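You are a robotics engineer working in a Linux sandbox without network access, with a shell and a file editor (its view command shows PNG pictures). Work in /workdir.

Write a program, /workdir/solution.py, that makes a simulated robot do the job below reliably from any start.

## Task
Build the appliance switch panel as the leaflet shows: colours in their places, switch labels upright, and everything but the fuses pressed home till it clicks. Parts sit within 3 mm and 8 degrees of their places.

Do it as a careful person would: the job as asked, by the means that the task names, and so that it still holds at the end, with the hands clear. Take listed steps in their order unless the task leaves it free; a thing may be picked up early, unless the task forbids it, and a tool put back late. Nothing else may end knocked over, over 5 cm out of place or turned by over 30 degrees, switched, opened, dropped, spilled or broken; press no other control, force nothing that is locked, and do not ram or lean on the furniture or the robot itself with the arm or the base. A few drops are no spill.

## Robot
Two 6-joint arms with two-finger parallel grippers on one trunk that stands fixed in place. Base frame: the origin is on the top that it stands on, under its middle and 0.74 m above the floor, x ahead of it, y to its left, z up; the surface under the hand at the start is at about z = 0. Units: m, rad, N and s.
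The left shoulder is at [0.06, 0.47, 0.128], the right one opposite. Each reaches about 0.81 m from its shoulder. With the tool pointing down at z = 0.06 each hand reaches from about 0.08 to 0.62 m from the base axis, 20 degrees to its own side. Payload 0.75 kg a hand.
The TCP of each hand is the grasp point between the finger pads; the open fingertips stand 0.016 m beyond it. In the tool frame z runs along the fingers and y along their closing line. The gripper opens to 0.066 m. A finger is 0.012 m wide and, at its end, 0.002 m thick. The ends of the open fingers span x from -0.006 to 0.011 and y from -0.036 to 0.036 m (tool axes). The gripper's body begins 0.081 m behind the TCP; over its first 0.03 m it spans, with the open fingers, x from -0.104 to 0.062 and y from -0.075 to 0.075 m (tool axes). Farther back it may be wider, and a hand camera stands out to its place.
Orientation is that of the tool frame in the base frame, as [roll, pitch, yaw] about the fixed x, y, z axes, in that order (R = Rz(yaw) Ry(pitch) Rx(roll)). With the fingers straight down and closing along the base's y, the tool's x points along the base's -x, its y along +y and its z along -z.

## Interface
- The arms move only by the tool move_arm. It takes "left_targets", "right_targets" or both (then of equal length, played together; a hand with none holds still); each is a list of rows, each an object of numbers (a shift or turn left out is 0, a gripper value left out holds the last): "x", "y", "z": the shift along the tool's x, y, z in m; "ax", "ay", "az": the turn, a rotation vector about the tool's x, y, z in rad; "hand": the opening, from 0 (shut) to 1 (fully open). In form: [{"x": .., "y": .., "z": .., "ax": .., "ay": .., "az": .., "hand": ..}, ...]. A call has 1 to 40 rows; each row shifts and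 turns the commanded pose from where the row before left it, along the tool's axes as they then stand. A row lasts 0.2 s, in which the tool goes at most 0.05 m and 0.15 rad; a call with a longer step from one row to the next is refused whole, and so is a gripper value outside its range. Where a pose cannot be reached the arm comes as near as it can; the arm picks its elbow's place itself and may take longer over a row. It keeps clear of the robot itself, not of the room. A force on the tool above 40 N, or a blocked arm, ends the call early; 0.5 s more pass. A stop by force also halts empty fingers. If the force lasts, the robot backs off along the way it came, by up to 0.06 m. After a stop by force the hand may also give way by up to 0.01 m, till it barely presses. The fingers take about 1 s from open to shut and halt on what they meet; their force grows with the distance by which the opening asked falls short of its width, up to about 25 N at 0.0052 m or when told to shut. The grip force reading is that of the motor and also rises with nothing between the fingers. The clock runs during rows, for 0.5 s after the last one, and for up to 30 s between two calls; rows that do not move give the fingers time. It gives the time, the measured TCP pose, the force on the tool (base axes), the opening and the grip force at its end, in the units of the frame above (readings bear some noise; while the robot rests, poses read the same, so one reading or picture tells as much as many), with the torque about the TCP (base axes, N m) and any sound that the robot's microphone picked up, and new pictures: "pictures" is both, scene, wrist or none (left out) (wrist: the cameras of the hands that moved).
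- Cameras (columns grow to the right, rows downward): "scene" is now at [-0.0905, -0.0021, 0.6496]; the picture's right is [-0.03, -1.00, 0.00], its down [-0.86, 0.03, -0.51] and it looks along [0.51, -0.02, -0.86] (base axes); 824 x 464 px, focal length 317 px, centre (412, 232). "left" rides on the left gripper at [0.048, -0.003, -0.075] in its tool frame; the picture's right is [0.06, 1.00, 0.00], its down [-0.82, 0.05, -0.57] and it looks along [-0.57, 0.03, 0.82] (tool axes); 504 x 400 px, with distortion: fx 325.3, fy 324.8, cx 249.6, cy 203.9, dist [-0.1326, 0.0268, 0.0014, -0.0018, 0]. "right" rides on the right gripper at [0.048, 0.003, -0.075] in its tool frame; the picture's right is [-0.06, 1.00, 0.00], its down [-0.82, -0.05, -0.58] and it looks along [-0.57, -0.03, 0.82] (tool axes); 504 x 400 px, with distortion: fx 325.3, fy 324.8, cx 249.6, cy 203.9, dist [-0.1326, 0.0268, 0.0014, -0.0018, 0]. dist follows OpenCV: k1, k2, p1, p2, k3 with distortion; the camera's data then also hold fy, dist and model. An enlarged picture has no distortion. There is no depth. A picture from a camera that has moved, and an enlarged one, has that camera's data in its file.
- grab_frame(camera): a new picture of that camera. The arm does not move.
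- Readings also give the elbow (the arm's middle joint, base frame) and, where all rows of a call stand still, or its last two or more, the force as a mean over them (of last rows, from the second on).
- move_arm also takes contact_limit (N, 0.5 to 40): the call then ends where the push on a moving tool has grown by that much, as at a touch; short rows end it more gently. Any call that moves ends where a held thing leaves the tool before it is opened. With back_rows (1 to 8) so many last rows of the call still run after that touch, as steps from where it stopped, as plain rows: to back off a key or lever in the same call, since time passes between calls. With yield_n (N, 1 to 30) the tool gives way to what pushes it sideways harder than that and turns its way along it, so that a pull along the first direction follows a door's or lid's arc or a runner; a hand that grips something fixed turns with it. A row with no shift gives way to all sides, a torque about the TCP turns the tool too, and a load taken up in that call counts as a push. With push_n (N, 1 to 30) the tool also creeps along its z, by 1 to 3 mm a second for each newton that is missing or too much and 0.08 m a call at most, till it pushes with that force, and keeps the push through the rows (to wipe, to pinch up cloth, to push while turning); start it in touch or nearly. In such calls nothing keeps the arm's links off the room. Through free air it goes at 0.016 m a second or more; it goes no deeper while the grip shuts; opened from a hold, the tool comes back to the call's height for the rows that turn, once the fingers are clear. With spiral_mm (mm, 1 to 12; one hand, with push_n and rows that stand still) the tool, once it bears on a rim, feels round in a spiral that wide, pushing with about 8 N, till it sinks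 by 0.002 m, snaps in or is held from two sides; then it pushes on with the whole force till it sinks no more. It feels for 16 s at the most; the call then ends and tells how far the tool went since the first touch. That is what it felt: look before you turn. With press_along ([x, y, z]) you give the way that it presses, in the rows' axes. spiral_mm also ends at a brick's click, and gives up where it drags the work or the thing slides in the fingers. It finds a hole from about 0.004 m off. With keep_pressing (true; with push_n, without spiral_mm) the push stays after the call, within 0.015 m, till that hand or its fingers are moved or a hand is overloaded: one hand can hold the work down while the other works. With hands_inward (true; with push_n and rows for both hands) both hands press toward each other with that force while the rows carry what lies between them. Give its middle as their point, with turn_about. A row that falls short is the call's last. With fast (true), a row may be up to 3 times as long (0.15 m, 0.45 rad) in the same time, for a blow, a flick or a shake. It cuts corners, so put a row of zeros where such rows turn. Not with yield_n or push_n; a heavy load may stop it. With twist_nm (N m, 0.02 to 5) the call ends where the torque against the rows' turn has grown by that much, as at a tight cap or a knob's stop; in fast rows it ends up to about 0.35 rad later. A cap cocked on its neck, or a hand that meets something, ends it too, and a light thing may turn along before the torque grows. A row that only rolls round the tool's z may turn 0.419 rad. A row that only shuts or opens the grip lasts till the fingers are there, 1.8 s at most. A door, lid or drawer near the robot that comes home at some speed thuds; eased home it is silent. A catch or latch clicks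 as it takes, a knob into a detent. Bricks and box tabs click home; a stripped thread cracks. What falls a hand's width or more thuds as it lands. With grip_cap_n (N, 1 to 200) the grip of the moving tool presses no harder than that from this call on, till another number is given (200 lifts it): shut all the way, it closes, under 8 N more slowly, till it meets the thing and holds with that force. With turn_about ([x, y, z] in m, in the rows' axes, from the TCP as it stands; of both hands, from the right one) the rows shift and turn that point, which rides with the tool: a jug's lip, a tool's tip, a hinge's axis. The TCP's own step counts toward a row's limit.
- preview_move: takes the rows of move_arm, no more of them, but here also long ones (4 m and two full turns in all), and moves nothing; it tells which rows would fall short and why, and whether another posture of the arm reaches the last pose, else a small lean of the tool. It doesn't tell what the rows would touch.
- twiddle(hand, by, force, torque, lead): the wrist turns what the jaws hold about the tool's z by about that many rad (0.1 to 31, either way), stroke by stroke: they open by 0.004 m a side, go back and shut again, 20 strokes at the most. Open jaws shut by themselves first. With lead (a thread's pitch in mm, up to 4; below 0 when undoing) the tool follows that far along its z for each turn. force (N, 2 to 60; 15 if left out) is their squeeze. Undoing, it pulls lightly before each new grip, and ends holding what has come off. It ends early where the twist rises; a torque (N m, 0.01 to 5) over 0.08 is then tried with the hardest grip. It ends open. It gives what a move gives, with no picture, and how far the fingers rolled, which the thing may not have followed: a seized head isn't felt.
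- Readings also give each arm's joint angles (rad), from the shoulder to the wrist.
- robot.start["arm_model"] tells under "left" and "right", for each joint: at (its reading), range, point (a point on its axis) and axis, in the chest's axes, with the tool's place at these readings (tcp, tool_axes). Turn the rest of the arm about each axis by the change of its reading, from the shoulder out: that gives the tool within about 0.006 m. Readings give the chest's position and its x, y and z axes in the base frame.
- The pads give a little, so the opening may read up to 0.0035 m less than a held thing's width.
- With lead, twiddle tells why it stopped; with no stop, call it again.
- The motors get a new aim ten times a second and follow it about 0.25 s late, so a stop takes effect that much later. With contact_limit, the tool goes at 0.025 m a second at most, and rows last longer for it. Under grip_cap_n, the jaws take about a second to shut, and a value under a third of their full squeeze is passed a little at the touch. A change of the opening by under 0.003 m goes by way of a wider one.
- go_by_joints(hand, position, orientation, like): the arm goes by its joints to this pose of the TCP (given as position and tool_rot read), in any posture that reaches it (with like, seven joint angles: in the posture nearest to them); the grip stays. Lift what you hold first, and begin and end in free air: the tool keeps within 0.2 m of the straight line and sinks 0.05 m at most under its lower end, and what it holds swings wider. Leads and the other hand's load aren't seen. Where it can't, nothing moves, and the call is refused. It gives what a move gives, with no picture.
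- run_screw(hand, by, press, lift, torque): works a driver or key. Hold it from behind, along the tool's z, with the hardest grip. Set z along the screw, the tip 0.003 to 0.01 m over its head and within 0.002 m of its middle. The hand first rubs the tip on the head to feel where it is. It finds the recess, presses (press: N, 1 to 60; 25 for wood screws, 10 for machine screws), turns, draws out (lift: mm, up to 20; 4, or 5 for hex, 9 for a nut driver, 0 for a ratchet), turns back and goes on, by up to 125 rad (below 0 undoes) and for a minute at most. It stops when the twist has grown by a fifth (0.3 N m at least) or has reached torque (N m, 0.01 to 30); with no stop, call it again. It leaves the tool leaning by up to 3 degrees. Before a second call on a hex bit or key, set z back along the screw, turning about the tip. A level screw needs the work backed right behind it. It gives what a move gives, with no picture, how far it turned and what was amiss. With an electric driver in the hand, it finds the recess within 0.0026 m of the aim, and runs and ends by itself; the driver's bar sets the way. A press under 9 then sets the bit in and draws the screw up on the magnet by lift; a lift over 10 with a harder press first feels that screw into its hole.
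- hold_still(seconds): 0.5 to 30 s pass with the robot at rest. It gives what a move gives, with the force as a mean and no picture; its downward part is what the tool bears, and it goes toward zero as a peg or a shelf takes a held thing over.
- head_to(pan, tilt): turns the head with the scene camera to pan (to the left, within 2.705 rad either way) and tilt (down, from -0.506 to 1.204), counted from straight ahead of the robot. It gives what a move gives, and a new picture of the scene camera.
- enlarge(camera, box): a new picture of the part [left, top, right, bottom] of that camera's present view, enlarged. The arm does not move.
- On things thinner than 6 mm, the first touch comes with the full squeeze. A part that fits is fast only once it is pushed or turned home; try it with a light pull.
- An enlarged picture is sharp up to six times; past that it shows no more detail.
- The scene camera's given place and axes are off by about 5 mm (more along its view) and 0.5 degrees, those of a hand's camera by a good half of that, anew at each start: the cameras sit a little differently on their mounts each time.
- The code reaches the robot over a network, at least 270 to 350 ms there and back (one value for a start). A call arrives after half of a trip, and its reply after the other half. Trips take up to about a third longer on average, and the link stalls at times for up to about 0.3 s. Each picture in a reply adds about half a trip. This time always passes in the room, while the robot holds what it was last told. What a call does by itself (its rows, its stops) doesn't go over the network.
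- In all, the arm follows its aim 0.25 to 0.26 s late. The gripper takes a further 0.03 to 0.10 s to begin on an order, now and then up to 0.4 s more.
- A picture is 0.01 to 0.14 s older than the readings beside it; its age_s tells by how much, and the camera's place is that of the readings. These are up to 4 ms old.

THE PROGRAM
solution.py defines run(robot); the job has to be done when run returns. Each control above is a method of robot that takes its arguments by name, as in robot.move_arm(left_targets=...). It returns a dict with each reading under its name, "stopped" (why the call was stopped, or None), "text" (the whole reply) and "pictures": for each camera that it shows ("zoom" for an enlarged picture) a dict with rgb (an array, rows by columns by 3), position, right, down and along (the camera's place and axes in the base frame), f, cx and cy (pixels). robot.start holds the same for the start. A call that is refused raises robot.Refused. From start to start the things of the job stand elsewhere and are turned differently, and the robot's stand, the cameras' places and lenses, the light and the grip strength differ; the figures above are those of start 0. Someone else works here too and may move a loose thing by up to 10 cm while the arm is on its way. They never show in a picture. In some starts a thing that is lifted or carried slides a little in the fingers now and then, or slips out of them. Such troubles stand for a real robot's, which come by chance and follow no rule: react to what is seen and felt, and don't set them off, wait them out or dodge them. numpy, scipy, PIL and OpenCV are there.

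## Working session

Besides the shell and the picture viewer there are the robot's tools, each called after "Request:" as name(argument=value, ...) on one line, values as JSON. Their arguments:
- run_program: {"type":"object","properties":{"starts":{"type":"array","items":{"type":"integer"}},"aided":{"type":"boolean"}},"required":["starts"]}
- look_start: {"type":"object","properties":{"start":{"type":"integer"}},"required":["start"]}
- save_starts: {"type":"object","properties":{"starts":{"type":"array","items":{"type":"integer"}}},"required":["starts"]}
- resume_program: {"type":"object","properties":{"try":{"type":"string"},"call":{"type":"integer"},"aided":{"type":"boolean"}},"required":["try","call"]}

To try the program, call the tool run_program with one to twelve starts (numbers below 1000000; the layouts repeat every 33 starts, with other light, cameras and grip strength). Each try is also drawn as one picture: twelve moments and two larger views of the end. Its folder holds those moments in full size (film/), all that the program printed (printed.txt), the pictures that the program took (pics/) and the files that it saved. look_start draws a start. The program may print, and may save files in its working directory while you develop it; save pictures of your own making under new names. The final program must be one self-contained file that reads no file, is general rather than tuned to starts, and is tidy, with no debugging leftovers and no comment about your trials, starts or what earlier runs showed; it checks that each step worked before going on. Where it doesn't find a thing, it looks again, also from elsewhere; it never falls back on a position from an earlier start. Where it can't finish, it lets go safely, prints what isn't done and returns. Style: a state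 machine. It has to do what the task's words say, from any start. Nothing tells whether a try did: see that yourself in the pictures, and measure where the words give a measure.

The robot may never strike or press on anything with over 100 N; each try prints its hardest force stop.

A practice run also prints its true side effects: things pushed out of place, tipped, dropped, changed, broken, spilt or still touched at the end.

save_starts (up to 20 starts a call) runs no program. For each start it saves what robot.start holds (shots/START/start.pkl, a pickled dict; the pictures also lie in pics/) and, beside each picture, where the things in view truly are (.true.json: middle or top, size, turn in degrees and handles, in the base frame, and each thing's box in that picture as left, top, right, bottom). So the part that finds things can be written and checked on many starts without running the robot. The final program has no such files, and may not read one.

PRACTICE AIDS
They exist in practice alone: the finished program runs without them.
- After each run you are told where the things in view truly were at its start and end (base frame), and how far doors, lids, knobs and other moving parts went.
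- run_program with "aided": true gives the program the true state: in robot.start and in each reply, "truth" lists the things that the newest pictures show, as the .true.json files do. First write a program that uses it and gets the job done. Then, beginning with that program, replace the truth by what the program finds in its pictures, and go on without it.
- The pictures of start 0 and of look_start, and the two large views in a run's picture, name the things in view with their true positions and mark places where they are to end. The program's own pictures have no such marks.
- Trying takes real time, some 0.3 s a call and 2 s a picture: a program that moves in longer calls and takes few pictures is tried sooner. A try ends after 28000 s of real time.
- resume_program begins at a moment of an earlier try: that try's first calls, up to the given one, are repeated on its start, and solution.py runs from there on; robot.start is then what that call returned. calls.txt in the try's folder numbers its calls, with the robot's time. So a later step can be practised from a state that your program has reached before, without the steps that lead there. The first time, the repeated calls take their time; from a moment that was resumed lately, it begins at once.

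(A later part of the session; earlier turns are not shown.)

```bash
cd /workdir && cat src/j_job.py
```

```text
# ---------------------------------------------------------------- the job

MOST_TRIES = 12
MOST_ENTRIES = 4
MOST_PRESSES = 3
CAP_RATE = 1.0
SHAKE = (4, 8, 10, 10, 3, -4, -8, -10, -10, -4, 0, 0)
SHAKE_LIFT = False


def slot_miss(kind, slot, frame):
    """How far a part's worst corner lies beside its place in the slot, and how far above it its ends lie."""
    local = inverse(slot) @ frame
    ends = np.outer((-0.45, 0.45), (EY if kind.long else EX) * kind.size) * bool(kind.period)
    off = carry(local, ends) - ends
    return np.linalg.norm(off[:, :2], axis=1).max(), off[:, 2].max()


def press_frame(spot, rot):
    """The tool frame, turned by rot, at which the lowest corners of the fingertips lie round the spot."""
    return pose(spot - rot @ (TIP - EX * np.clip(rot[2, 0] * 30, -5, 5) * MM), rot)


def gripped(tool, frame, grip):
    """A part's frame in the tool's once the fingers have shut on it and squared it up between them."""
    held, planned = inverse(tool) @ frame, inverse(grip.tool)
    miss = gap(planned, held)
    return nudged(planned, miss * (1, 0, 1, 0, 1, 0))


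class Job:
    """The state machine: each state is a method that returns the next state."""

    def __init__(self, robot):
        self.station = Station(robot)
        self.link, self.planner = self.station.link, Planner(self.station)
        self.stages, self.built, self.tries = leaflet_stages(), [], Counter()
        self.searched = 0
        self.move = self.held = self.panel = self.slot = None
        self.entries = self.presses = self.snaps = self.doubts = 0
        self.remedies = None

    def run(self):
        state = self.calibrate
        while state:
            state = state()

    def pending(self):
        return [step for stage in self.stages for step in stage if step not in self.built]

    def wanted(self):
        return Counter((step.kind, step.colour) for step in self.pending())

    def missing(self):
        return self.wanted() - Counter((part.kind, part.colour) for part in self.station.parts)

    def home(self):
        return self.panel @ self.slot

    def snapped(self):
        """Whether a catch has taken since the part in hand came to its slot."""
        return self.link.heard["snap"] > self.snaps

    def unclicked(self):
        """How many of the catches built so far don't hold."""
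        return sum(step.kind is not FUSE for step in self.built) - self.link.catches() - self.doubts

    # finding out what to do

    def calibrate(self):
        station = self.station
        for arm in station.arms:
            station.park(arm)
        if not any(station.find_housing(tilt) for tilt in (1.05, 0.95, 1.15)):
            print("The housing is nowhere to be seen.")
            return self.finish
        station.find_fixtures()
        for arm in station.arms:
            if not (station.calibrate(arm) or station.calibrate(arm)):
                print("The %s hand's camera shows too little to work by." % arm.side)
                return self.finish
        station.find_fixtures()
        return self.survey

    def survey(self):
        if not self.pending():
            return self.finish
        self.station.survey(self.wanted())
        return self.search if self.missing() and not self.searched else self.plan

    def search(self):
        """Looks with the hands' cameras where the scene camera can't see, and failing that everywhere."""
        station = self.station
        x, y, _ = station.housing()[:3, 3]
        spots = [(x + 0.11, y + 0.05), (x + 0.11, y - 0.05)]
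        if self.searched:
            spots += list(product(np.arange(0.08, 0.7, 0.14), np.arange(-0.6, 0.55, 0.16)))
        self.searched += 1
        for spot in np.column_stack([spots, np.zeros(len(spots))]):
            way = self.planner.lookout(spot) if self.missing() else None
            if way:
                view = station.travel(*way, hand=OPEN, still=1, picture=True)
                station.hand_survey(way[0], view, spot, self.wanted())
        return self.plan

    def plan(self):
        stage = next(steps for steps in ([step for step in stage if step not in self.built] for stage in self.stages) if steps)
        for step in sorted((step for step in stage if self.tries[step] < MOST_TRIES), key=lambda step: self.tries[step]):
            parts = [part for part in self.station.parts if part.kind is step.kind and part.colour in (step.colour, None)]
            moves = [move for move in (self.planner.plan(part, step) for part in parts) if move]
            if moves:
                self.tries[step] += 1
                self.move = min(moves, key=lambda move: move.cost + 5 * (move.part.colour is None))
                return self.approach
        return self.search if self.searched < 3 else self.finish

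    # taking a part

    def approach(self):
        """Hovers over the part, twice, and sees where it really stands."""
        station, move = self.station, self.move
        arm, part = move.arm, move.part
        top = carry(move.frame, part.kind.corners)[:, 2].max()
        over = top - carry(move.frame @ move.grip.tool, TIP)[2]
        if not arm.can_follow(station.route(arm, move.frame @ move.grip.tool)):
            self.planner.refuse(arm, move.frame @ move.grip.tool)
            return self.plan
        for rise, reach in ((over + 30 * MM, 18 * MM), (over + 7 * MM, 4 * MM)):
            tool = move.frame @ move.grip.tool
            goal, options = raised(arm, tool, tool[2, 3] + rise), dict(hand=move.opening, still=1, picture=True)
            view = station.travel(arm, goal, **options) if reach > 5 * MM else arm.go(goal, 0.015, **options)
            others = [(other.kind.shape, other.frame) for other in station.parts if other is not part]
            seen = station.finder(view, [arm.jaws(), *others]).fit(
                part.kind, part.colour, [move.frame], reach, 3 * MM, 0.7 * DEG)
            if seen.score < GOOD - 0.1 or arm.short:
                self.planner.refuse(arm, tool, 2.0)
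                if reach > 5 * MM:
                    station.parts.remove(part)
                return self.withdraw
            moved, move.frame = norm(seen.middle() - carry(move.frame, part.kind.centre)), seen.frame
            if moved > 8 * MM or seen.colour not in (part.colour, None):
                part.frame, part.colour = seen.frame, seen.colour
                return self.plan
        return self.grasp

    def grasp(self):
        move = self.move
        arm, tool = move.arm, move.frame @ move.grip.tool
        arm.go(shifted(tool, EZ * 0.5 * MM), 0.008, free=False)
        for count in range(5):
            miss = carry(tool, TIP) - arm.tip()
            worst = max(norm(miss[:2]), abs(miss[2]))
            if worst < (1.4 + 0.4 * count) * MM or worst > 7 * MM or arm.short or count == 4:
                break
            arm.creep(arm.tip(), miss * (1, 1, abs(miss[2]) > 1.4 * MM), free=False)
        if worst > 3.2 * MM or arm.short:
            self.planner.refuse(arm, tool, 3.0)
            return self.withdraw
        arm.settle()
        held = gripped(arm.tool(), move.frame, move.grip)
        arm.send([], hand=0, still=1)
        if not -3.5 * MM < arm.opening() - move.grip.width < 2 * MM:
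            self.planner.refuse(arm, tool, 1.0)
            return self.withdraw
        self.held, self.entries = held, 0
        view = arm.go(raised(arm, arm.tool(), tool[2, 3] + 25 * MM), 0.01, still=1, picture=True)
        if not self.see_held(view, fresh=True):
            return self.withdraw
        return self.bring if move.step else self.set_down

    def see_held(self, view, fresh=False):
        """Tells whether the part is still in the fingers; its pose there changes only where the view clearly asks for it."""
        arm, shape = self.move.arm, self.move.part.kind.shape
        if arm.opening() < 4 * MM:
            return False
        tool = arm.tool()
        guess, axes = tool @ self.held, tool[:3, :3]
        blockers = [(*arm.jaws(), 0.8 * MM), (self.station.panel, self.station.housing(), -0.5 * MM)]
        firm = (np.array([0.8, 0.8, 0.8]) * MM, np.array([0.7, 1.0, 1.0]) * DEG) if fresh else (0.2 * MM, 0.2 * DEG)
        best = refine([view], shape, guess, belief(*firm, axes), None, blockers, (5, 3, 2, 1.5) if fresh else (2, 1.5))
        if fresh and best.share > 0.5:
            self.held = inverse(tool) @ best.frame
        pivots = [tool @ pose(TIP * 0.8, turn(EY * angle * DEG)) @ pose(-TIP * 0.8) @ self.held for angle in range(-30, 31, 5)]
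        for enough, play, swing, reach, starts, depths in ((0.9, 2, 3, 10, None, (0,)),
                                                           (0.7, 8, 20, 40, pivots, (-4 * MM, 0, 4 * MM, 8 * MM))):
            if best.share < enough:
                trust = belief(np.array([play, 1, play]) * MM, np.array([1, swing, 1.5]) * DEG, axes)
                fit = search([view], shape, guess, trust, reach, blockers, depths=depths, starts=starts, keep=len(depths))
                if fit.share > max(best.share + 0.1, 0.55):
                    best, self.held = fit, inverse(tool) @ fit.frame
        return True

    def withdraw(self):
        """Opens the hand where it is and takes it straight up."""
        arm = self.move.arm
        if arm.opening() < self.move.grip.width + 5 * MM:
            arm.send([], hand=min(self.move.grip.width + 8 * MM, OPEN), still=1)
        arm.go(raised(arm, arm.tool(), arm.tool()[2, 3] + 40 * MM), 0.012, free=False)
        self.searched = 0
        return self.audit

    def put_aside(self):
        """Gives up this grip: finds a spot on the bench from which to take the part anew."""
        move = self.move
        self.planner.refuse(move.arm, move.goal @ move.grip.tool, 2.0)
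        move.goal, move.step = self.planner.aside(move, self.held), None
        if move.goal is None:
            move.goal = move.frame
        return self.set_down

    def set_down(self):
        """Stands the part on the bench, for another grip or the other hand."""
        station, move = self.station, self.move
        arm, kind = move.arm, move.part.kind
        for count, rise in enumerate((25 * MM, 10 * MM)):
            tool = shifted(move.goal, EZ * rise) @ inverse(self.held)
            if not self.can_take(tool):
                tool = pose(shifted(move.goal, EZ * rise)[:3, 3] - (move.goal @ move.grip.tool)[:3, :3] @ self.held[:3, 3],
                            (move.goal @ move.grip.tool)[:3, :3])
            options = dict(still=1, picture=True)
            view = arm.go(tool, 0.008, **options) if count else station.travel(arm, tool, 0.03, **options)
            if not self.see_held(view):
                return self.withdraw
        for _ in range(8):
            points = carry(arm.tool() @ self.held, kind.corners)
            height = points[:, 2].min() - carry(move.goal, kind.corners)[:, 2].min()
            before = arm.tip()[2]
            arm.creep(arm.tip(), -EZ * np.clip(height + 2.5 * MM, 2.5 * MM, 6 * MM), free=False)
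            if arm.short or height < 2 * MM and before - arm.tip()[2] < 0.7 * MM:
                break
        move.part.frame = shifted(move.goal, ((arm.tool() @ self.held)[:3, 3] - move.goal[:3, 3]) * (1, 1, 0))
        return self.withdraw

    def can_take(self, tool):
        """Whether the arm can hold the part at this tool frame without touching anything."""
        arm = self.move.arm
        fingers, body = hand_room(tool, arm.opening(), self.station.obstacles(self.move.part))
        return joints_for(arm, tool) is not None and fingers[0] > 0 and body[0] > 4 * MM

    # putting it in

    def see_slot(self, view, frame):
        """Sees the panel past the part, which is at this frame."""
        panel = self.station.see_panel(self.move.arm, view, [(self.move.part.kind.shape, frame)])
        self.panel = self.station.housing() if panel is None else panel

    def measure(self, view):
        """Sees the held part and the panel; tells whether the part is still in the fingers."""
        if not self.see_held(view):
            return False
        self.see_slot(view, self.move.arm.tool() @ self.held)
        return True

    def over_slot(self, rise):
        """The tool frame that holds the part this far above home."""
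        return shifted(self.home(), EZ * rise) @ inverse(self.held)

    def offset(self):
        """The step from home to where the readings put the held part."""
        return gap(self.home(), self.move.arm.tool() @ self.held)

    def bring(self):
        station, move = self.station, self.move
        self.panel = station.housing()
        self.slot = inverse(self.panel) @ shifted(move.goal, -EZ * OVER_HOME)
        if not self.can_take(self.over_slot(move.part.kind.loose)):
            return self.put_aside
        view = station.travel(move.arm, self.over_slot(move.part.kind.entry + 22 * MM), 0.03, still=1, picture=True)
        return self.align if self.measure(view) else self.withdraw

    def align(self):
        """Holds the part square over its slot, till a look shows that it has stayed put in the fingers."""
        arm, kind = self.move.arm, self.move.part.kind
        arm.rebase()
        for rise in (10, 8, 7):
            if not self.can_take(self.over_slot(kind.loose)):
                break
            if not self.measure(arm.go(self.over_slot(kind.entry + rise * MM), 0.006, still=1, picture=True)):
                return self.withdraw
            off = self.offset()
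            if norm(off[:2]) < 4 * MM and norm(off[3:5]) < 1.3 * DEG and not arm.short:
                self.snaps = self.link.heard["snap"]
                return self.insert
        return self.put_aside

    def insert(self):
        """Lowers the part in short steps with a light push; where it hangs, it is rubbed round the rim."""
        arm, kind = self.move.arm, self.move.part.kind
        stalls = 0
        for _ in range(24):
            off, point = self.offset(), (arm.tool() @ self.held)[:3, 3]
            inside = off[2] < kind.mouth - 3 * MM
            if off[2] < kind.loose or stalls > (1 if inside else 5) or arm.short or self.snapped():
                break
            drop = max(4 * MM, (2.5 + 0.5 * stalls) * arm.give(point))
            drop = min(drop, off[2] - kind.loose + (2.5 + 0.7 * stalls) * MM)
            back = -off * (not inside)
            arm.creep(point, np.r_[back[:2], -drop], back[5] * (kind.period > 0), (0.5 + 0.5 * stalls) * MM * (stalls > 0),
                      free=off[2] - drop > kind.entry + 3 * MM, still=1)
            stalls = stalls + 1 if off[2] - self.offset()[2] < 1.2 * MM else 0
        if not self.measure(arm.send([], still=1, picture=True)):
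            return self.inspect
        beside, above = slot_miss(kind, self.home(), arm.tool() @ self.held)
        if beside < 3 * MM and above < kind.mouth - 1.5 * MM or self.snapped():
            return self.release
        self.entries += 1
        arm.creep(arm.tip(), EZ * (kind.entry + 14 * MM - self.offset()[2]), free=False)
        return self.align if self.entries < MOST_ENTRIES else self.put_aside

    def release(self):
        """Lets go of the part in its fit, and brings the fingertips over its ledge."""
        arm, kind = self.move.arm, self.move.part.kind
        (height, opening), self.presses = kind.ledges[0], 0
        if opening * MM > self.move.grip.width:
            arm.send([], hand=opening * MM, still=1)
            return self.press
        arm.send([], hand=self.move.grip.width + 6 * MM, still=1)
        if kind is FUSE:
            return self.inspect
        tool = arm.tool()
        ledge = press_frame(carry(self.home(), EZ * height * MM), tool[:3, :3])
        arm.go(shifted(tool, EZ * (ledge[2, 3] + 13 * MM - tool[2, 3])), 0.006, free=False)
        arm.go(shifted(ledge, EZ * 11 * MM), 0.01, hand=opening * MM, still=4)
        return self.press

    def come_over(self, spot, opening):
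        """Brings the fingertips from above to just over a ledge of the part in its slot."""
        arm, kind = self.move.arm, self.move.step.kind
        ledge, top = press_frame(spot, arm.tool()[:3, :3]), carry(self.home(), EZ * kind.size[2])[2]
        straddles = kind in (SWITCH, BARREL)
        arm.go(shifted(ledge, EZ * (top + 12 * MM - spot[2])), 0.01, hand=opening + 6 * MM * straddles, still=4)
        if straddles:
            arm.go(shifted(ledge, EZ * min(7 * MM, top - spot[2] - 1 * MM)), 0.006, free=False)
            arm.send([], hand=opening, still=1)

    def push_home(self, spot, owed, most):
        """Bears down on the spot, ever harder, till so many more catches hold or the push is most newtons.

        A catch takes only under a moderate push on its own part, and a hard push at the end of a row frees the yoke."""
        arm, kind, link = self.move.arm, self.move.step.kind, self.link
        catches, pops = link.catches() + owed, link.heard["pop"]
        rate, push, rubs = CAP_RATE if kind is CAP else 2.0, 0.0, 0
        arm.go(shifted(press_frame(spot, arm.tool()[:3, :3]), EZ * 3 * MM), 0.003, free=False, still=1)
        for _ in range(30):
            tip = arm.tip()
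            height = tip[2] - spot[2]
            if link.catches() >= catches or link.heard["pop"] > pops or arm.short or push >= most or height < -3 * MM:
                break
            if height > 3.5 * MM and (push > 4.5 or height > 6 * MM) and rubs < 4:
                rubs += 1
                arm.creep(tip, -EZ * 1 * MM, 0.0, (0.5 + 0.5 * rubs) * MM, free=False, still=1)
            else:
                arm.send([arm.wound(-rate * EZ)], still=1)
                push += rate
            push = max(push - (tip[2] - arm.tip()[2]) / arm.give(tip), 0)
        if not arm.short:
            arm.send([arm.wound(push * EZ)])
        arm.creep(arm.tip(), EZ * 5 * MM, free=False)
        if kind in (SWITCH, BARREL):
            arm.send([], hand=arm.opening() + 4 * MM)

    def press(self):
        kind = self.move.step.kind
        spot = carry(self.home(), EZ * kind.ledges[0][0] * MM)
        most = 2 if kind is FUSE else (16 if kind is CAP else 11) + 5 * self.presses
        self.push_home(spot, 0 if self.snapped() else 1, most)
        self.presses += 1
        return self.inspect

    def clear_off(self):
        """Takes the hand up from the part in its slot and opens it; gives the view from there."""
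        arm = self.move.arm
        top = carry(self.home(), EZ * self.move.step.kind.size[2])[2]
        arm.go(raised(arm, arm.tool(), arm.tool()[2, 3] + max(top + 14 * MM - arm.tip()[2], 10 * MM)), 0.008, free=False)
        arm.rebase()
        return arm.send([], hand=OPEN, picture=True)

    def inspect(self):
        """Looks whether the part is home."""
        station, arm, step = self.station, self.move.arm, self.move.step
        kind, view = step.kind, self.clear_off()
        self.see_slot(view, self.home())
        home = self.home()
        blockers = [(*arm.jaws(), 0.8 * MM), (station.panel, self.panel, -0.5 * MM)]
        fit = search([view], kind.shape, home, belief((1 * MM, 1 * MM, 4 * MM), 2 * DEG), 10, blockers)
        beside, above = slot_miss(kind, home, fit.frame)
        there = fit.share > 0.5 and beside < 2.5 * MM and above < 2.5 * MM
        spent = self.presses >= MOST_PRESSES
        if there and (kind is FUSE or self.snapped() or spent) or self.snapped() and spent:
            self.built.append(step)
            station.parts.remove(self.move.part)
            station.panel = panel_shape(self.built)
            return self.audit
        if not spent and (fit.share > 0.5 or self.snapped()):
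            height, opening = kind.ledges[0]
            self.come_over(carry(home, EZ * height * MM), opening * MM)
            return self.press
        return self.withdraw

    # making good what has come loose

    def covered(self, step):
        return any(other.kind in COVERS and other.x == step.x for other in self.built)

    def suspects(self, last):
        """What to try, in order, for a catch that let go during this step: a part, and whether to shake it first.

        A hidden catch is reached by shaking the part above it loose and pressing on that."""
        def hidden(step):
            capped = any(other.kind is CAP and (other.x, other.y) == (step.x, step.y) for other in self.built)
            return step.kind is FUSE or step.kind is BARREL and capped or step.kind in YOKES and self.covered(step)

        near = sorted((step for step in self.built if not hidden(step)),
                      key=lambda step: (step.x != last.x, step.kind not in YOKES, abs(step.y - last.y)))
        row, rest = [step for step in near if step.x == last.x], [step for step in near if step.x != last.x]
        first = [(step, step.kind is CAP) for step in row[:1]] * 2
        first[1:1] = [(step, False) for step in row[1:] if step.kind is not CAP]
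        first += [(step, True) for step in row if step.kind in COVERS]
        return first * 2 + [(step, False) for step in rest] + [
            (step, True) for step in row[1:] + rest if step.kind in (CAP, *COVERS)] + first

    def audit(self):
        """Every pop must have been made good by a snap; else the parts that may be loose are gone over."""
        if self.unclicked() > 0 and self.remedies is None:
            self.remedies = self.suspects(self.move.step or self.built[-1])
        while self.unclicked() > 0 and self.remedies:
            step, shake = self.remedies.pop(0)
            move = self.planner.revisit(step, self.built)
            if move:
                self.move, self.panel = move, self.station.housing()
                self.slot = inverse(self.panel) @ shifted(move.goal, -EZ * OVER_HOME)
                tool = move.goal @ move.grip.tool
                view = self.station.travel(move.arm, shifted(tool, EZ * (self.panel[2, 3] + 68 * MM - tool[2, 3])), 0.03,
                                           hand=move.opening, still=1, picture=True)
                self.see_slot(view, self.home())
                return self.shake if shake else self.mend
        self.doubts += self.unclicked()
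        self.remedies = None
        return self.survey

    def shake(self):
        """Grips a part of the panel and pushes it to and fro, which frees its catch and those under it."""
        arm, move = self.move.arm, self.move
        tool = shifted(self.home(), EZ * 2.5 * MM) @ move.grip.tool
        arm.go(tool, 0.006, free=False)
        arm.settle()
        arm.send([], hand=0, still=1)
        across, rest = unit(tool[:3, 1] * (1, 1, 0)), arm.aim
        arm.send([arm.wound(across * force) for force in SHAKE])
        if move.step.kind in COVERS or SHAKE_LIFT:
            arm.creep(arm.tip(), EZ * 3 * MM, free=False, still=1)
        arm.send([], hand=move.opening, still=1)
        arm.go(shifted(arm.tool(), EZ * (self.panel[2, 3] + 54 * MM - arm.tip()[2])), 0.008, free=False)
        return self.mend

    def mend(self):
        """Presses a part of the panel home again."""
        arm, step = self.move.arm, self.move.step
        height, opening = step.kind.ledges[-1 if self.covered(step) else 0]
        end = math.copysign(66 * MM, arm.shoulder[1]) * (step.kind in YOKES)
        spot = carry(self.home(), EZ * height * MM) + end * self.panel[:3, 1]
        self.come_over(spot, opening * MM)
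        self.push_home(spot, self.unclicked(), 15 if step.kind is CAP else 8 if abs(step.y) > 30 else 11)
        self.clear_off()
        return self.audit

    def finish(self):
        for arm in self.station.arms:
            self.station.park(arm)
        for step in self.pending():
            print("Not done: the %s." % step)
        if self.doubts > 0:
            print("Not done: %d of the catches didn't click home." % self.doubts)
        elif not self.pending():
            print("The panel is built.")


def run(robot):
    Job(robot).run()
```

```bash
cd /workdir && cat src/a_geom.py src/b_kin.py src/g_robot.py
```

```text
import copy
import math
from collections import Counter
from dataclasses import dataclass
from itertools import product

import cv2
import numpy as np
from scipy.spatial import ConvexHull
from scipy.spatial.transform import Rotation

MM = 0.001
DEG = math.pi / 180
EX, EY, EZ = np.eye(3)


# ---------------------------------------------------------------- poses

def turn(vector):
    return cv2.Rodrigues(np.asarray(vector, float))[0]


def turn_vector(rot):
    return Rotation.from_matrix(rot).as_rotvec()


def pose(at=(0, 0, 0), rot=None):
    out = np.eye(4)
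    out[:3, 3] = at
    if rot is not None:
        out[:3, :3] = rot
    return out


def flat_pose(x, y, z=0.0, yaw=0.0):
    return pose((x, y, z), turn(EZ * yaw))


def inverse(frame):
    return pose(-frame[:3, :3].T @ frame[:3, 3], frame[:3, :3].T)


def carry(frame, points):
    return np.asarray(points) @ frame[:3, :3].T + frame[:3, 3]


def shifted(frame, by):
    return pose(frame[:3, 3] + by, frame[:3, :3])


def nudged(frame, step):
    """The frame shifted by step[:3] and turned about its origin by step[3:], in the outer axes."""
    return pose(frame[:3, 3] + step[:3], turn(step[3:]) @ frame[:3, :3])


def gap(start, end):
    """The step that nudges start onto end."""
    return np.r_[end[:3, 3] - start[:3, 3], turn_vector(end[:3, :3] @ start[:3, :3].T)]


def heading(frame):
    return math.atan2(frame[1, 0], frame[0, 0])


def lean(frame):
    return math.acos(np.clip(frame[2, 2], -1, 1))


def wrap(angle):
    return (angle + math.pi) % (2 * math.pi) - math.pi


def norm(vector):
    return float(np.linalg.norm(vector))


def unit(vectors):
    return vectors / (np.linalg.norm(vectors, axis=-1, keepdims=True) + 1e-12)


# ---------------------------------------------------------------- arm geometry

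UPPER, CRANK, FORE, HAND = 0.300, 0.060, 0.300, 0.200
DOWN = np.diag([-1.0, 1.0, -1.0])


def tool_rot(yaw, tilt=0.0):
    """Fingers down with the camera looking toward yaw; tilt swings the fingertips that way."""
    return turn(EZ * yaw) @ turn(-EY * tilt) @ DOWN


def links(shoulder, joints):
    """The tool's frame, and a point and the axis of each of the six joints."""
    frame, points, axes = pose(shoulder), [], []
    steps = ((0, 0, 0), (0, 0, 0), (CRANK, 0, UPPER), (0, 0, FORE), (0, 0, 0), (0, 0, 0))
    for step, axis, angle in zip(steps, (EZ, EY, EY, EZ, EY, EZ), joints):
        frame = frame @ pose(step, turn(axis * angle))
        points.append(frame[:3, 3])
        axes.append(frame[:3, :3] @ axis)
    return frame @ pose(EZ * HAND), np.array(points), np.array(axes)


def jacobian(shoulder, joints, point=None):
    tool, points, axes = links(shoulder, joints)
    point = tool[:3, 3] if point is None else point
    return np.vstack([np.cross(axes, point - points).T, axes.T])


def solve_joints(shoulder, tool, roll=0.0, stretch=False):
    """The elbow-up joints for a tool frame, the last one nearest to roll. Out of reach: None, or stretched to it."""
    wrist = tool[:3, 3] - HAND * tool[:3, 2] - shoulder
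    upper, span = math.hypot(UPPER, CRANK), norm(wrist)
    if not stretch and not 0.02 < span < upper + FORE:
        return None
    span = min(max(span, 0.02), upper + FORE - 1e-6)
    waist = math.atan2(wrist[1], wrist[0])
    slope = math.atan2(math.hypot(*wrist[:2]), wrist[2])
    lift = slope - math.acos((upper ** 2 + span ** 2 - FORE ** 2) / (2 * upper * span)) - math.atan2(CRANK, UPPER)
    fore = slope + math.acos((FORE ** 2 + span ** 2 - upper ** 2) / (2 * FORE * span))
    rest = (turn(EZ * waist) @ turn(EY * fore)).T @ tool[:3, :3]
    last = math.atan2(rest[2, 1], -rest[2, 0])
    return np.array([waist, lift, fore - lift, math.atan2(rest[1, 2], rest[0, 2]),
                     math.acos(np.clip(rest[2, 2], -1, 1)), roll + wrap(last - roll)])


# ---------------------------------------------------------------- the robot

SIDES = ("left", "right")
OPEN = 0.066
TIP = np.array([3.7, 0.0, 16.0]) * MM
STIFFNESS = np.array([170.0, 230.0, 430.0, 90.0, 135.0, 30.0])


def rod(start, end, width):
    """A drum of this width in mm round a line, as a shape and its frame."""
    way = unit(end - start)
    rot = turn(unit(np.cross(EZ, way)) * math.acos(np.clip(way[2], -1, 1)))
    return block_shape(width, -width / 2, norm(end - start) / MM + width / 2), pose(start, rot)


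FOOT, COLUMN = block_shape(226, 0, 8), block_shape(152, 0, 200)
MAST = [(block_shape(104, 0, 45), np.eye(4)), (block_shape(76, 0, 95), np.eye(4)),
        rod(np.array([-0.002, 0, 0.1]), np.array([-0.09, 0, 0.5]), 40)]


def camera_frame(picture):
    u, _, vt = np.linalg.svd(np.column_stack([picture["right"], picture["down"], picture["along"]]))
    return pose(picture["position"], u @ vt)


def weight_torques(shoulder, joints):
    """Roughly what the arm's own weight asks of each joint."""
    tool, points, axes = links(shoulder, joints)
    torques = np.zeros(6)
    for mass, at, count in ((0.8, points[1:3].mean(0), 2), (0.6, points[2:4].mean(0), 3), (0.2, points[4], 3),
                            (0.9, points[4] + 0.08 * tool[:3, 2], 6)):
        torques[:count] += (np.cross(at - points, -9.81 * mass * EZ) * axes).sum(1)[:count]
    return torques


def tool_heading(frame):
    """The yaw of tool_rot that closes the fingers along the same line."""
    return math.atan2(-frame[0, 1], frame[1, 1])


class Link:
    """The robot's controls with the newest readings, and a count of the sounds heard."""

    def __init__(self, robot):
        self.robot, self.reading, self.heard = robot, robot.start, Counter()

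    def call(self, control, **arguments):
        reply = getattr(self.robot, control)(**arguments)
        if "left_position" in reply:
            self.reading = reply
        for sound in ("snap", "pop", "thud"):
            self.heard[sound] += str(reply.get("heard")).count(sound)
        return reply

    def attempt(self, control, **arguments):
        """A call that may be refused, which gives None."""
        try:
            return self.call(control, **arguments)
        except self.robot.Refused:
            return None

    def catches(self):
        """How many catches hold: each snaps as it takes and pops as it lets go."""
        return self.heard["snap"] - self.heard["pop"]


class Calibration:
    """A Kalman filter for what the readings leave out: joint offsets and flex, camera mounts, the housing's place."""

    ARMS = {"left": 0, "right": 18}
    HOUSING, SCENE = slice(36, 42), slice(42, 48)

    def __init__(self):
        arm = np.r_[np.full(6, 0.03), np.array([0.1, 1, 6, 6, 6, 0.1]) * MM, np.full(3, 5 * MM), np.full(3, 0.4 * DEG)]
        housing = (0.3, 0.3, 0.7 * MM, 0.02 * DEG, 0.02 * DEG, 3 * DEG)
        self.state = np.zeros(48)
        self.spread = np.diag(np.r_[arm, arm, housing, np.full(3, 6 * MM), np.full(3, 0.5 * DEG)] ** 2)
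        self.state[38] = DECK * MM

    def bend(self, arm, joints, state=None):
        """How far the joints truly stand from these readings."""
        own = (self.state if state is None else state)[self.ARMS[arm.side]:]
        return own[:6] + own[6:12] * weight_torques(arm.shoulder, joints)

    def tool(self, arm, joints, state=None):
        return links(arm.shoulder, joints + self.bend(arm, joints, state))[0]

    def mount(self, arm, state=None):
        return nudged(arm.mount, (self.state if state is None else state)[self.ARMS[arm.side]:][12:18])

    def housing(self, state=None):
        return nudged(np.eye(4), (self.state if state is None else state)[self.HOUSING])

    def scene(self, given, state=None):
        return given @ nudged(np.eye(4), (self.state if state is None else state)[self.SCENE])

    def expect(self, predict, floor):
        """The frame that predict makes of the state, its slopes by the state, and its information matrix."""
        frame = predict(self.state)
        slopes = np.column_stack([gap(frame, predict(self.state + step)) for step in np.eye(48) * 1e-5]) / 1e-5
        return frame, slopes, np.linalg.inv(slopes @ self.spread @ slopes.T + floor)

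    def learn(self, frame, slopes, fit, floor):
        """Takes in a fit of the frame that was expected; returns how surprising it was."""
        noise = np.linalg.inv(fit.told + belief(0.1, 1.0)) + floor
        miss = gap(frame, fit.frame)
        weight = np.linalg.inv(slopes @ self.spread @ slopes.T + noise)
        surprise = float(miss @ weight @ miss)
        weight = np.linalg.inv(slopes @ self.spread @ slopes.T + noise * max(1.0, surprise / 15))
        gain = self.spread @ slopes.T @ weight
        self.state = self.state + gain @ miss
        self.spread = self.spread - gain @ slopes @ self.spread
        return surprise


class Friction:
    """Learns how far each joint trails its aim: an offset, and a dead band to either side of it."""

    def __init__(self):
        self.offset = np.zeros(6)
        self.band = np.array([3.5, 17.0, 9.0, 3.5, 3.5, 4.5]) * MM
        self.spread = np.array([np.diag([4 * MM, 0.3 * band]) ** 2 for band in self.band])

    def lag(self, load, way):
        sag = np.array([0, -4 + 3.5 * load[1], 7, 0, 1.5, 0]) * MM
        return sag + self.offset - way * self.band

    def learn(self, miss, way, travel):
        for j in range(6):
            self.spread[j] += np.diag([0.7 * MM + min(0.03 * travel, 4 * MM), 0.03 * self.band[j]]) ** 2
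            if way[j]:
                slopes = np.array([1.0, -way[j]])
                gain = self.spread[j] @ slopes / (slopes @ self.spread[j] @ slopes + (1.2 * MM) ** 2)
                self.offset[j] += gain[0] * miss[j]
                self.band[j] = max(self.band[j] + gain[1] * miss[j], 1 * MM)
                self.spread[j] -= np.outer(gain, slopes @ self.spread[j])


class Arm:
    """One arm, moved by true tool frames: it allows for the calibration and for the joints' friction."""

    def __init__(self, link, calibration, side):
        self.link, self.calibration, self.side = link, calibration, side
        self.shoulder = np.array(link.reading["arm_model"][side]["point"][1]) + link.reading["chest position"]
        self.mount = inverse(self.read_frame()) @ camera_frame(link.reading["pictures"][side])
        self.friction = Friction()
        self.aim = self.read_frame()
        self.exact = self.short = False

    def read(self, name):
        return self.link.reading[self.side + "_" + name]

    def read_frame(self):
        return pose(self.read("position"), Rotation.from_euler("xyz", self.read("tool_rot")).as_matrix())

    def joints(self):
        roll = self.read("joint angles")[6] * (-1 if self.side == "left" else 1)
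        return solve_joints(self.shoulder, self.read_frame(), roll, stretch=True)

    def tool(self):
        return self.calibration.tool(self, self.joints())

    def opening(self):
        return self.read("grip_width")

    def tip(self):
        return carry(self.tool(), TIP)

    def readings_for(self, tool, roll=0.0):
        joints = solve_joints(self.shoulder, tool, roll, stretch=True)
        return joints - self.calibration.bend(self, joints - self.calibration.bend(self, joints))

    def glide(self, start, end, pace, around=False):
        """Frames that ease from start to end: straight, or round the shoulder with the wrist's roll kept in range."""
        ends = [start, end]
        offsets = [frame[:3, 3] - self.shoulder for frame in ends]
        polar = np.array([(math.atan2(y, x), math.hypot(x, y), z) for x, y, z in offsets])
        yaws = [bearing + wrap(tool_heading(frame) - bearing) for frame, bearing in zip(ends, polar[:, 0])]
        if not around:
            yaws[1] = yaws[0] + wrap(yaws[1] - yaws[0])
        rests = [turn(-EZ * yaw) @ frame[:3, :3] for frame, yaw in zip(ends, yaws)]
        swing = turn_vector(rests[1] @ rests[0].T)
        length = norm(offsets[1] - offsets[0]) * (1.3 if around else 1.0)
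        count = math.ceil(1.7 * max(length / pace, (abs(yaws[1] - yaws[0]) + norm(swing)) / 0.14)) + 1
        frames = []
        for share in np.arange(1, count + 1) / count:
            share -= 0.7 * math.sin(2 * math.pi * share) / (2 * math.pi)
            bearing, radius, height = polar[0] + share * (polar[1] - polar[0])
            offset = np.array([radius * math.cos(bearing), radius * math.sin(bearing), height]) if around else (
                offsets[0] + share * (offsets[1] - offsets[0]))
            rot = turn(EZ * (yaws[0] + share * (yaws[1] - yaws[0]))) @ turn(swing * share) @ rests[0]
            frames.append(pose(self.shoulder + offset, rot))
        return frames

    def go(self, tool, pace=0.03, **options):
        return self.follow(self.glide(self.tool(), tool, pace), **options)

    def follow(self, frames, **options):
        path = [self.joints()]
        for frame in frames:
            path.append(self.readings_for(frame, path[-1][5]))
        return self.steer(path[1:], **options)

    def steer(self, path, free=True, **options):
        """Moves through joint readings; only in free air does the miss at the end tell about friction."""
        before = anchor = self.joints()
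        lag = before - self.aim_joints()
        way, aims = np.zeros(6), []
        for k, joints in enumerate(path):
            ahead = path[min(k + 1, len(path) - 1)] - anchor
            moving = np.abs(ahead) > 1 * MM
            way, anchor = np.where(moving, np.sign(ahead), way), np.where(moving, joints, anchor)
            aim = joints - np.where(way, self.friction.lag(weight_torques(self.shoulder, joints), way), lag)
            aims.append(links(self.shoulder, aim)[0])
        view = self.send(aims, **options)
        if free and self.exact:
            self.friction.learn(self.joints() - path[-1], way, norm(path[-1] - before))
        return view

    def creep(self, point, shift, twist=0.0, rub=0.0, **options):
        """Shifts a point a little: up or down by the whole arm, sideways by the wrist, which has the least friction.

        With rub, the point goes round a spiral of that radius on its way."""
        joints = self.joints()
        slopes = jacobian(self.shoulder, joints + self.calibration.bend(self, joints), point)
        ways = np.column_stack([np.linalg.solve(slopes, np.eye(6)[2]), np.eye(6)[:, 3:]])
        step = ways @ np.linalg.solve(slopes[[0, 1, 2, 5]] @ ways, np.r_[shift, twist])
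        count = math.ceil(norm(shift) / (3 * MM)) + 1
        path = [joints + step * share for share in np.arange(1, count + 1) / count]
        for angle in np.arange(1, 25) * math.pi / 4 if rub else ():
            radius = rub * abs(math.sin(angle / 6)) ** 0.5
            circle = radius * np.array([math.cos(angle), math.sin(angle), 9 * math.sin(0.7 * angle)])
            path.append(joints + step + np.r_[0, 0, 0, np.linalg.solve(slopes[[0, 1, 5], 3:], circle)])
        return self.steer(path, **options)

    def give(self, point):
        """How far the point yields to a push from below, in m/N."""
        return float(jacobian(self.shoulder, self.joints(), point)[2] ** 2 @ (1 / STIFFNESS))

    def settle(self, **options):
        """Takes the strain off the joints, so that they stay where they are."""
        joints = self.joints()
        aim = joints - self.friction.lag(weight_torques(self.shoulder, joints), 0)
        return self.send([links(self.shoulder, aim)[0]], **options)

    def rebase(self):
        """After a stop the commanded pose is uncertain; going by the joints, in free air, makes it known again."""
        if not self.exact:
            aim = shifted(self.read_frame(), EZ * 5 * MM)
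            reply = self.link.attempt("go_by_joints", hand=self.side, position=aim[:3, 3].tolist(),
                                      orientation=Rotation.from_matrix(aim[:3, :3]).as_euler("xyz").tolist(),
                                      like=list(self.read("joint angles")))
            if reply:
                self.exact = not reply["stopped"]
                self.aim = aim if self.exact else self.read_frame()

    def aim_joints(self):
        return solve_joints(self.shoulder, self.aim, self.joints()[5], stretch=True)

    def wound(self, force):
        """The aim at which the fingertips push with this much more force."""
        joints = self.aim_joints()
        slopes = jacobian(self.shoulder, joints, carry(self.aim, TIP))[:3]
        return links(self.shoulder, joints + slopes.T @ force / STIFFNESS)[0]

    def rows(self, aims, shift, angle):
        """Rows that lead through these aims in steps no longer than shift and angle, and the last aim."""
        rows, now = [], self.aim
        for aim in aims:
            step = gap(now, aim)
            count = math.ceil(max(norm(step[:3]) / shift, norm(step[3:]) / angle, 1e-9))
            for _ in range(count):
                local = np.kron(np.eye(2), now[:3, :3].T) @ step / count
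                rows.append(dict(zip(("x", "y", "z", "ax", "ay", "az"), map(float, local))))
                now = nudged(now, step / count)
        return rows, now

    def can_follow(self, frames):
        """Asks the robot whether it would keep clear of itself on the way through these frames."""
        stride = math.ceil(len(frames) / 30)
        aims = [links(self.shoulder, self.readings_for(frame))[0] for frame in frames[::-stride][::-1]]
        reply = self.link.call("preview_move", **{self.side + "_targets": self.rows(aims, 1.0, 3.0)[0]})
        return "robot's body" not in reply["text"]

    def send(self, aims, hand=None, still=0, picture=False, **options):
        """Plays these aims as rows, one after the other."""
        rows, self.aim = self.rows(aims, 0.049, 0.148)
        if hand is not None:
            rows = rows or [{}]
            rows[0]["hand"] = float(np.clip(hand / OPEN, 0, 1))
        rows += [{}] * still
        while rows:
            batch, rows = rows[:40], rows[40:]
            pictures = "wrist" if picture and not rows else "none"
            reply = self.link.call("move_arm", **{self.side + "_targets": batch}, pictures=pictures, **options)
            self.short = bool(reply["stopped"]) or any("out of reach" in key for key in reply)
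            if self.short:
                self.aim, self.exact = self.read_frame(), False
                break
        if picture and self.side not in reply["pictures"]:
            reply = self.link.call("grab_frame", camera=self.side)
        return self.view(reply["pictures"][self.side]) if picture else None

    def view(self, picture):
        return View(picture, self.tool() @ self.calibration.mount(self))

    def jaws(self):
        """The fingers as something that hides edges."""
        return jaw_shape(self.opening()), self.tool()

    def foot(self):
        at = pose(self.shoulder * (1, 1, 0))
        return [(FOOT, at), (COLUMN, at)]

    def limbs(self):
        tool, points, _ = links(self.shoulder, self.joints())
        return [rod(points[1], points[2], 90), rod(points[2], points[4], 70), rod(points[4], tool[:3, 3], 150)]
```

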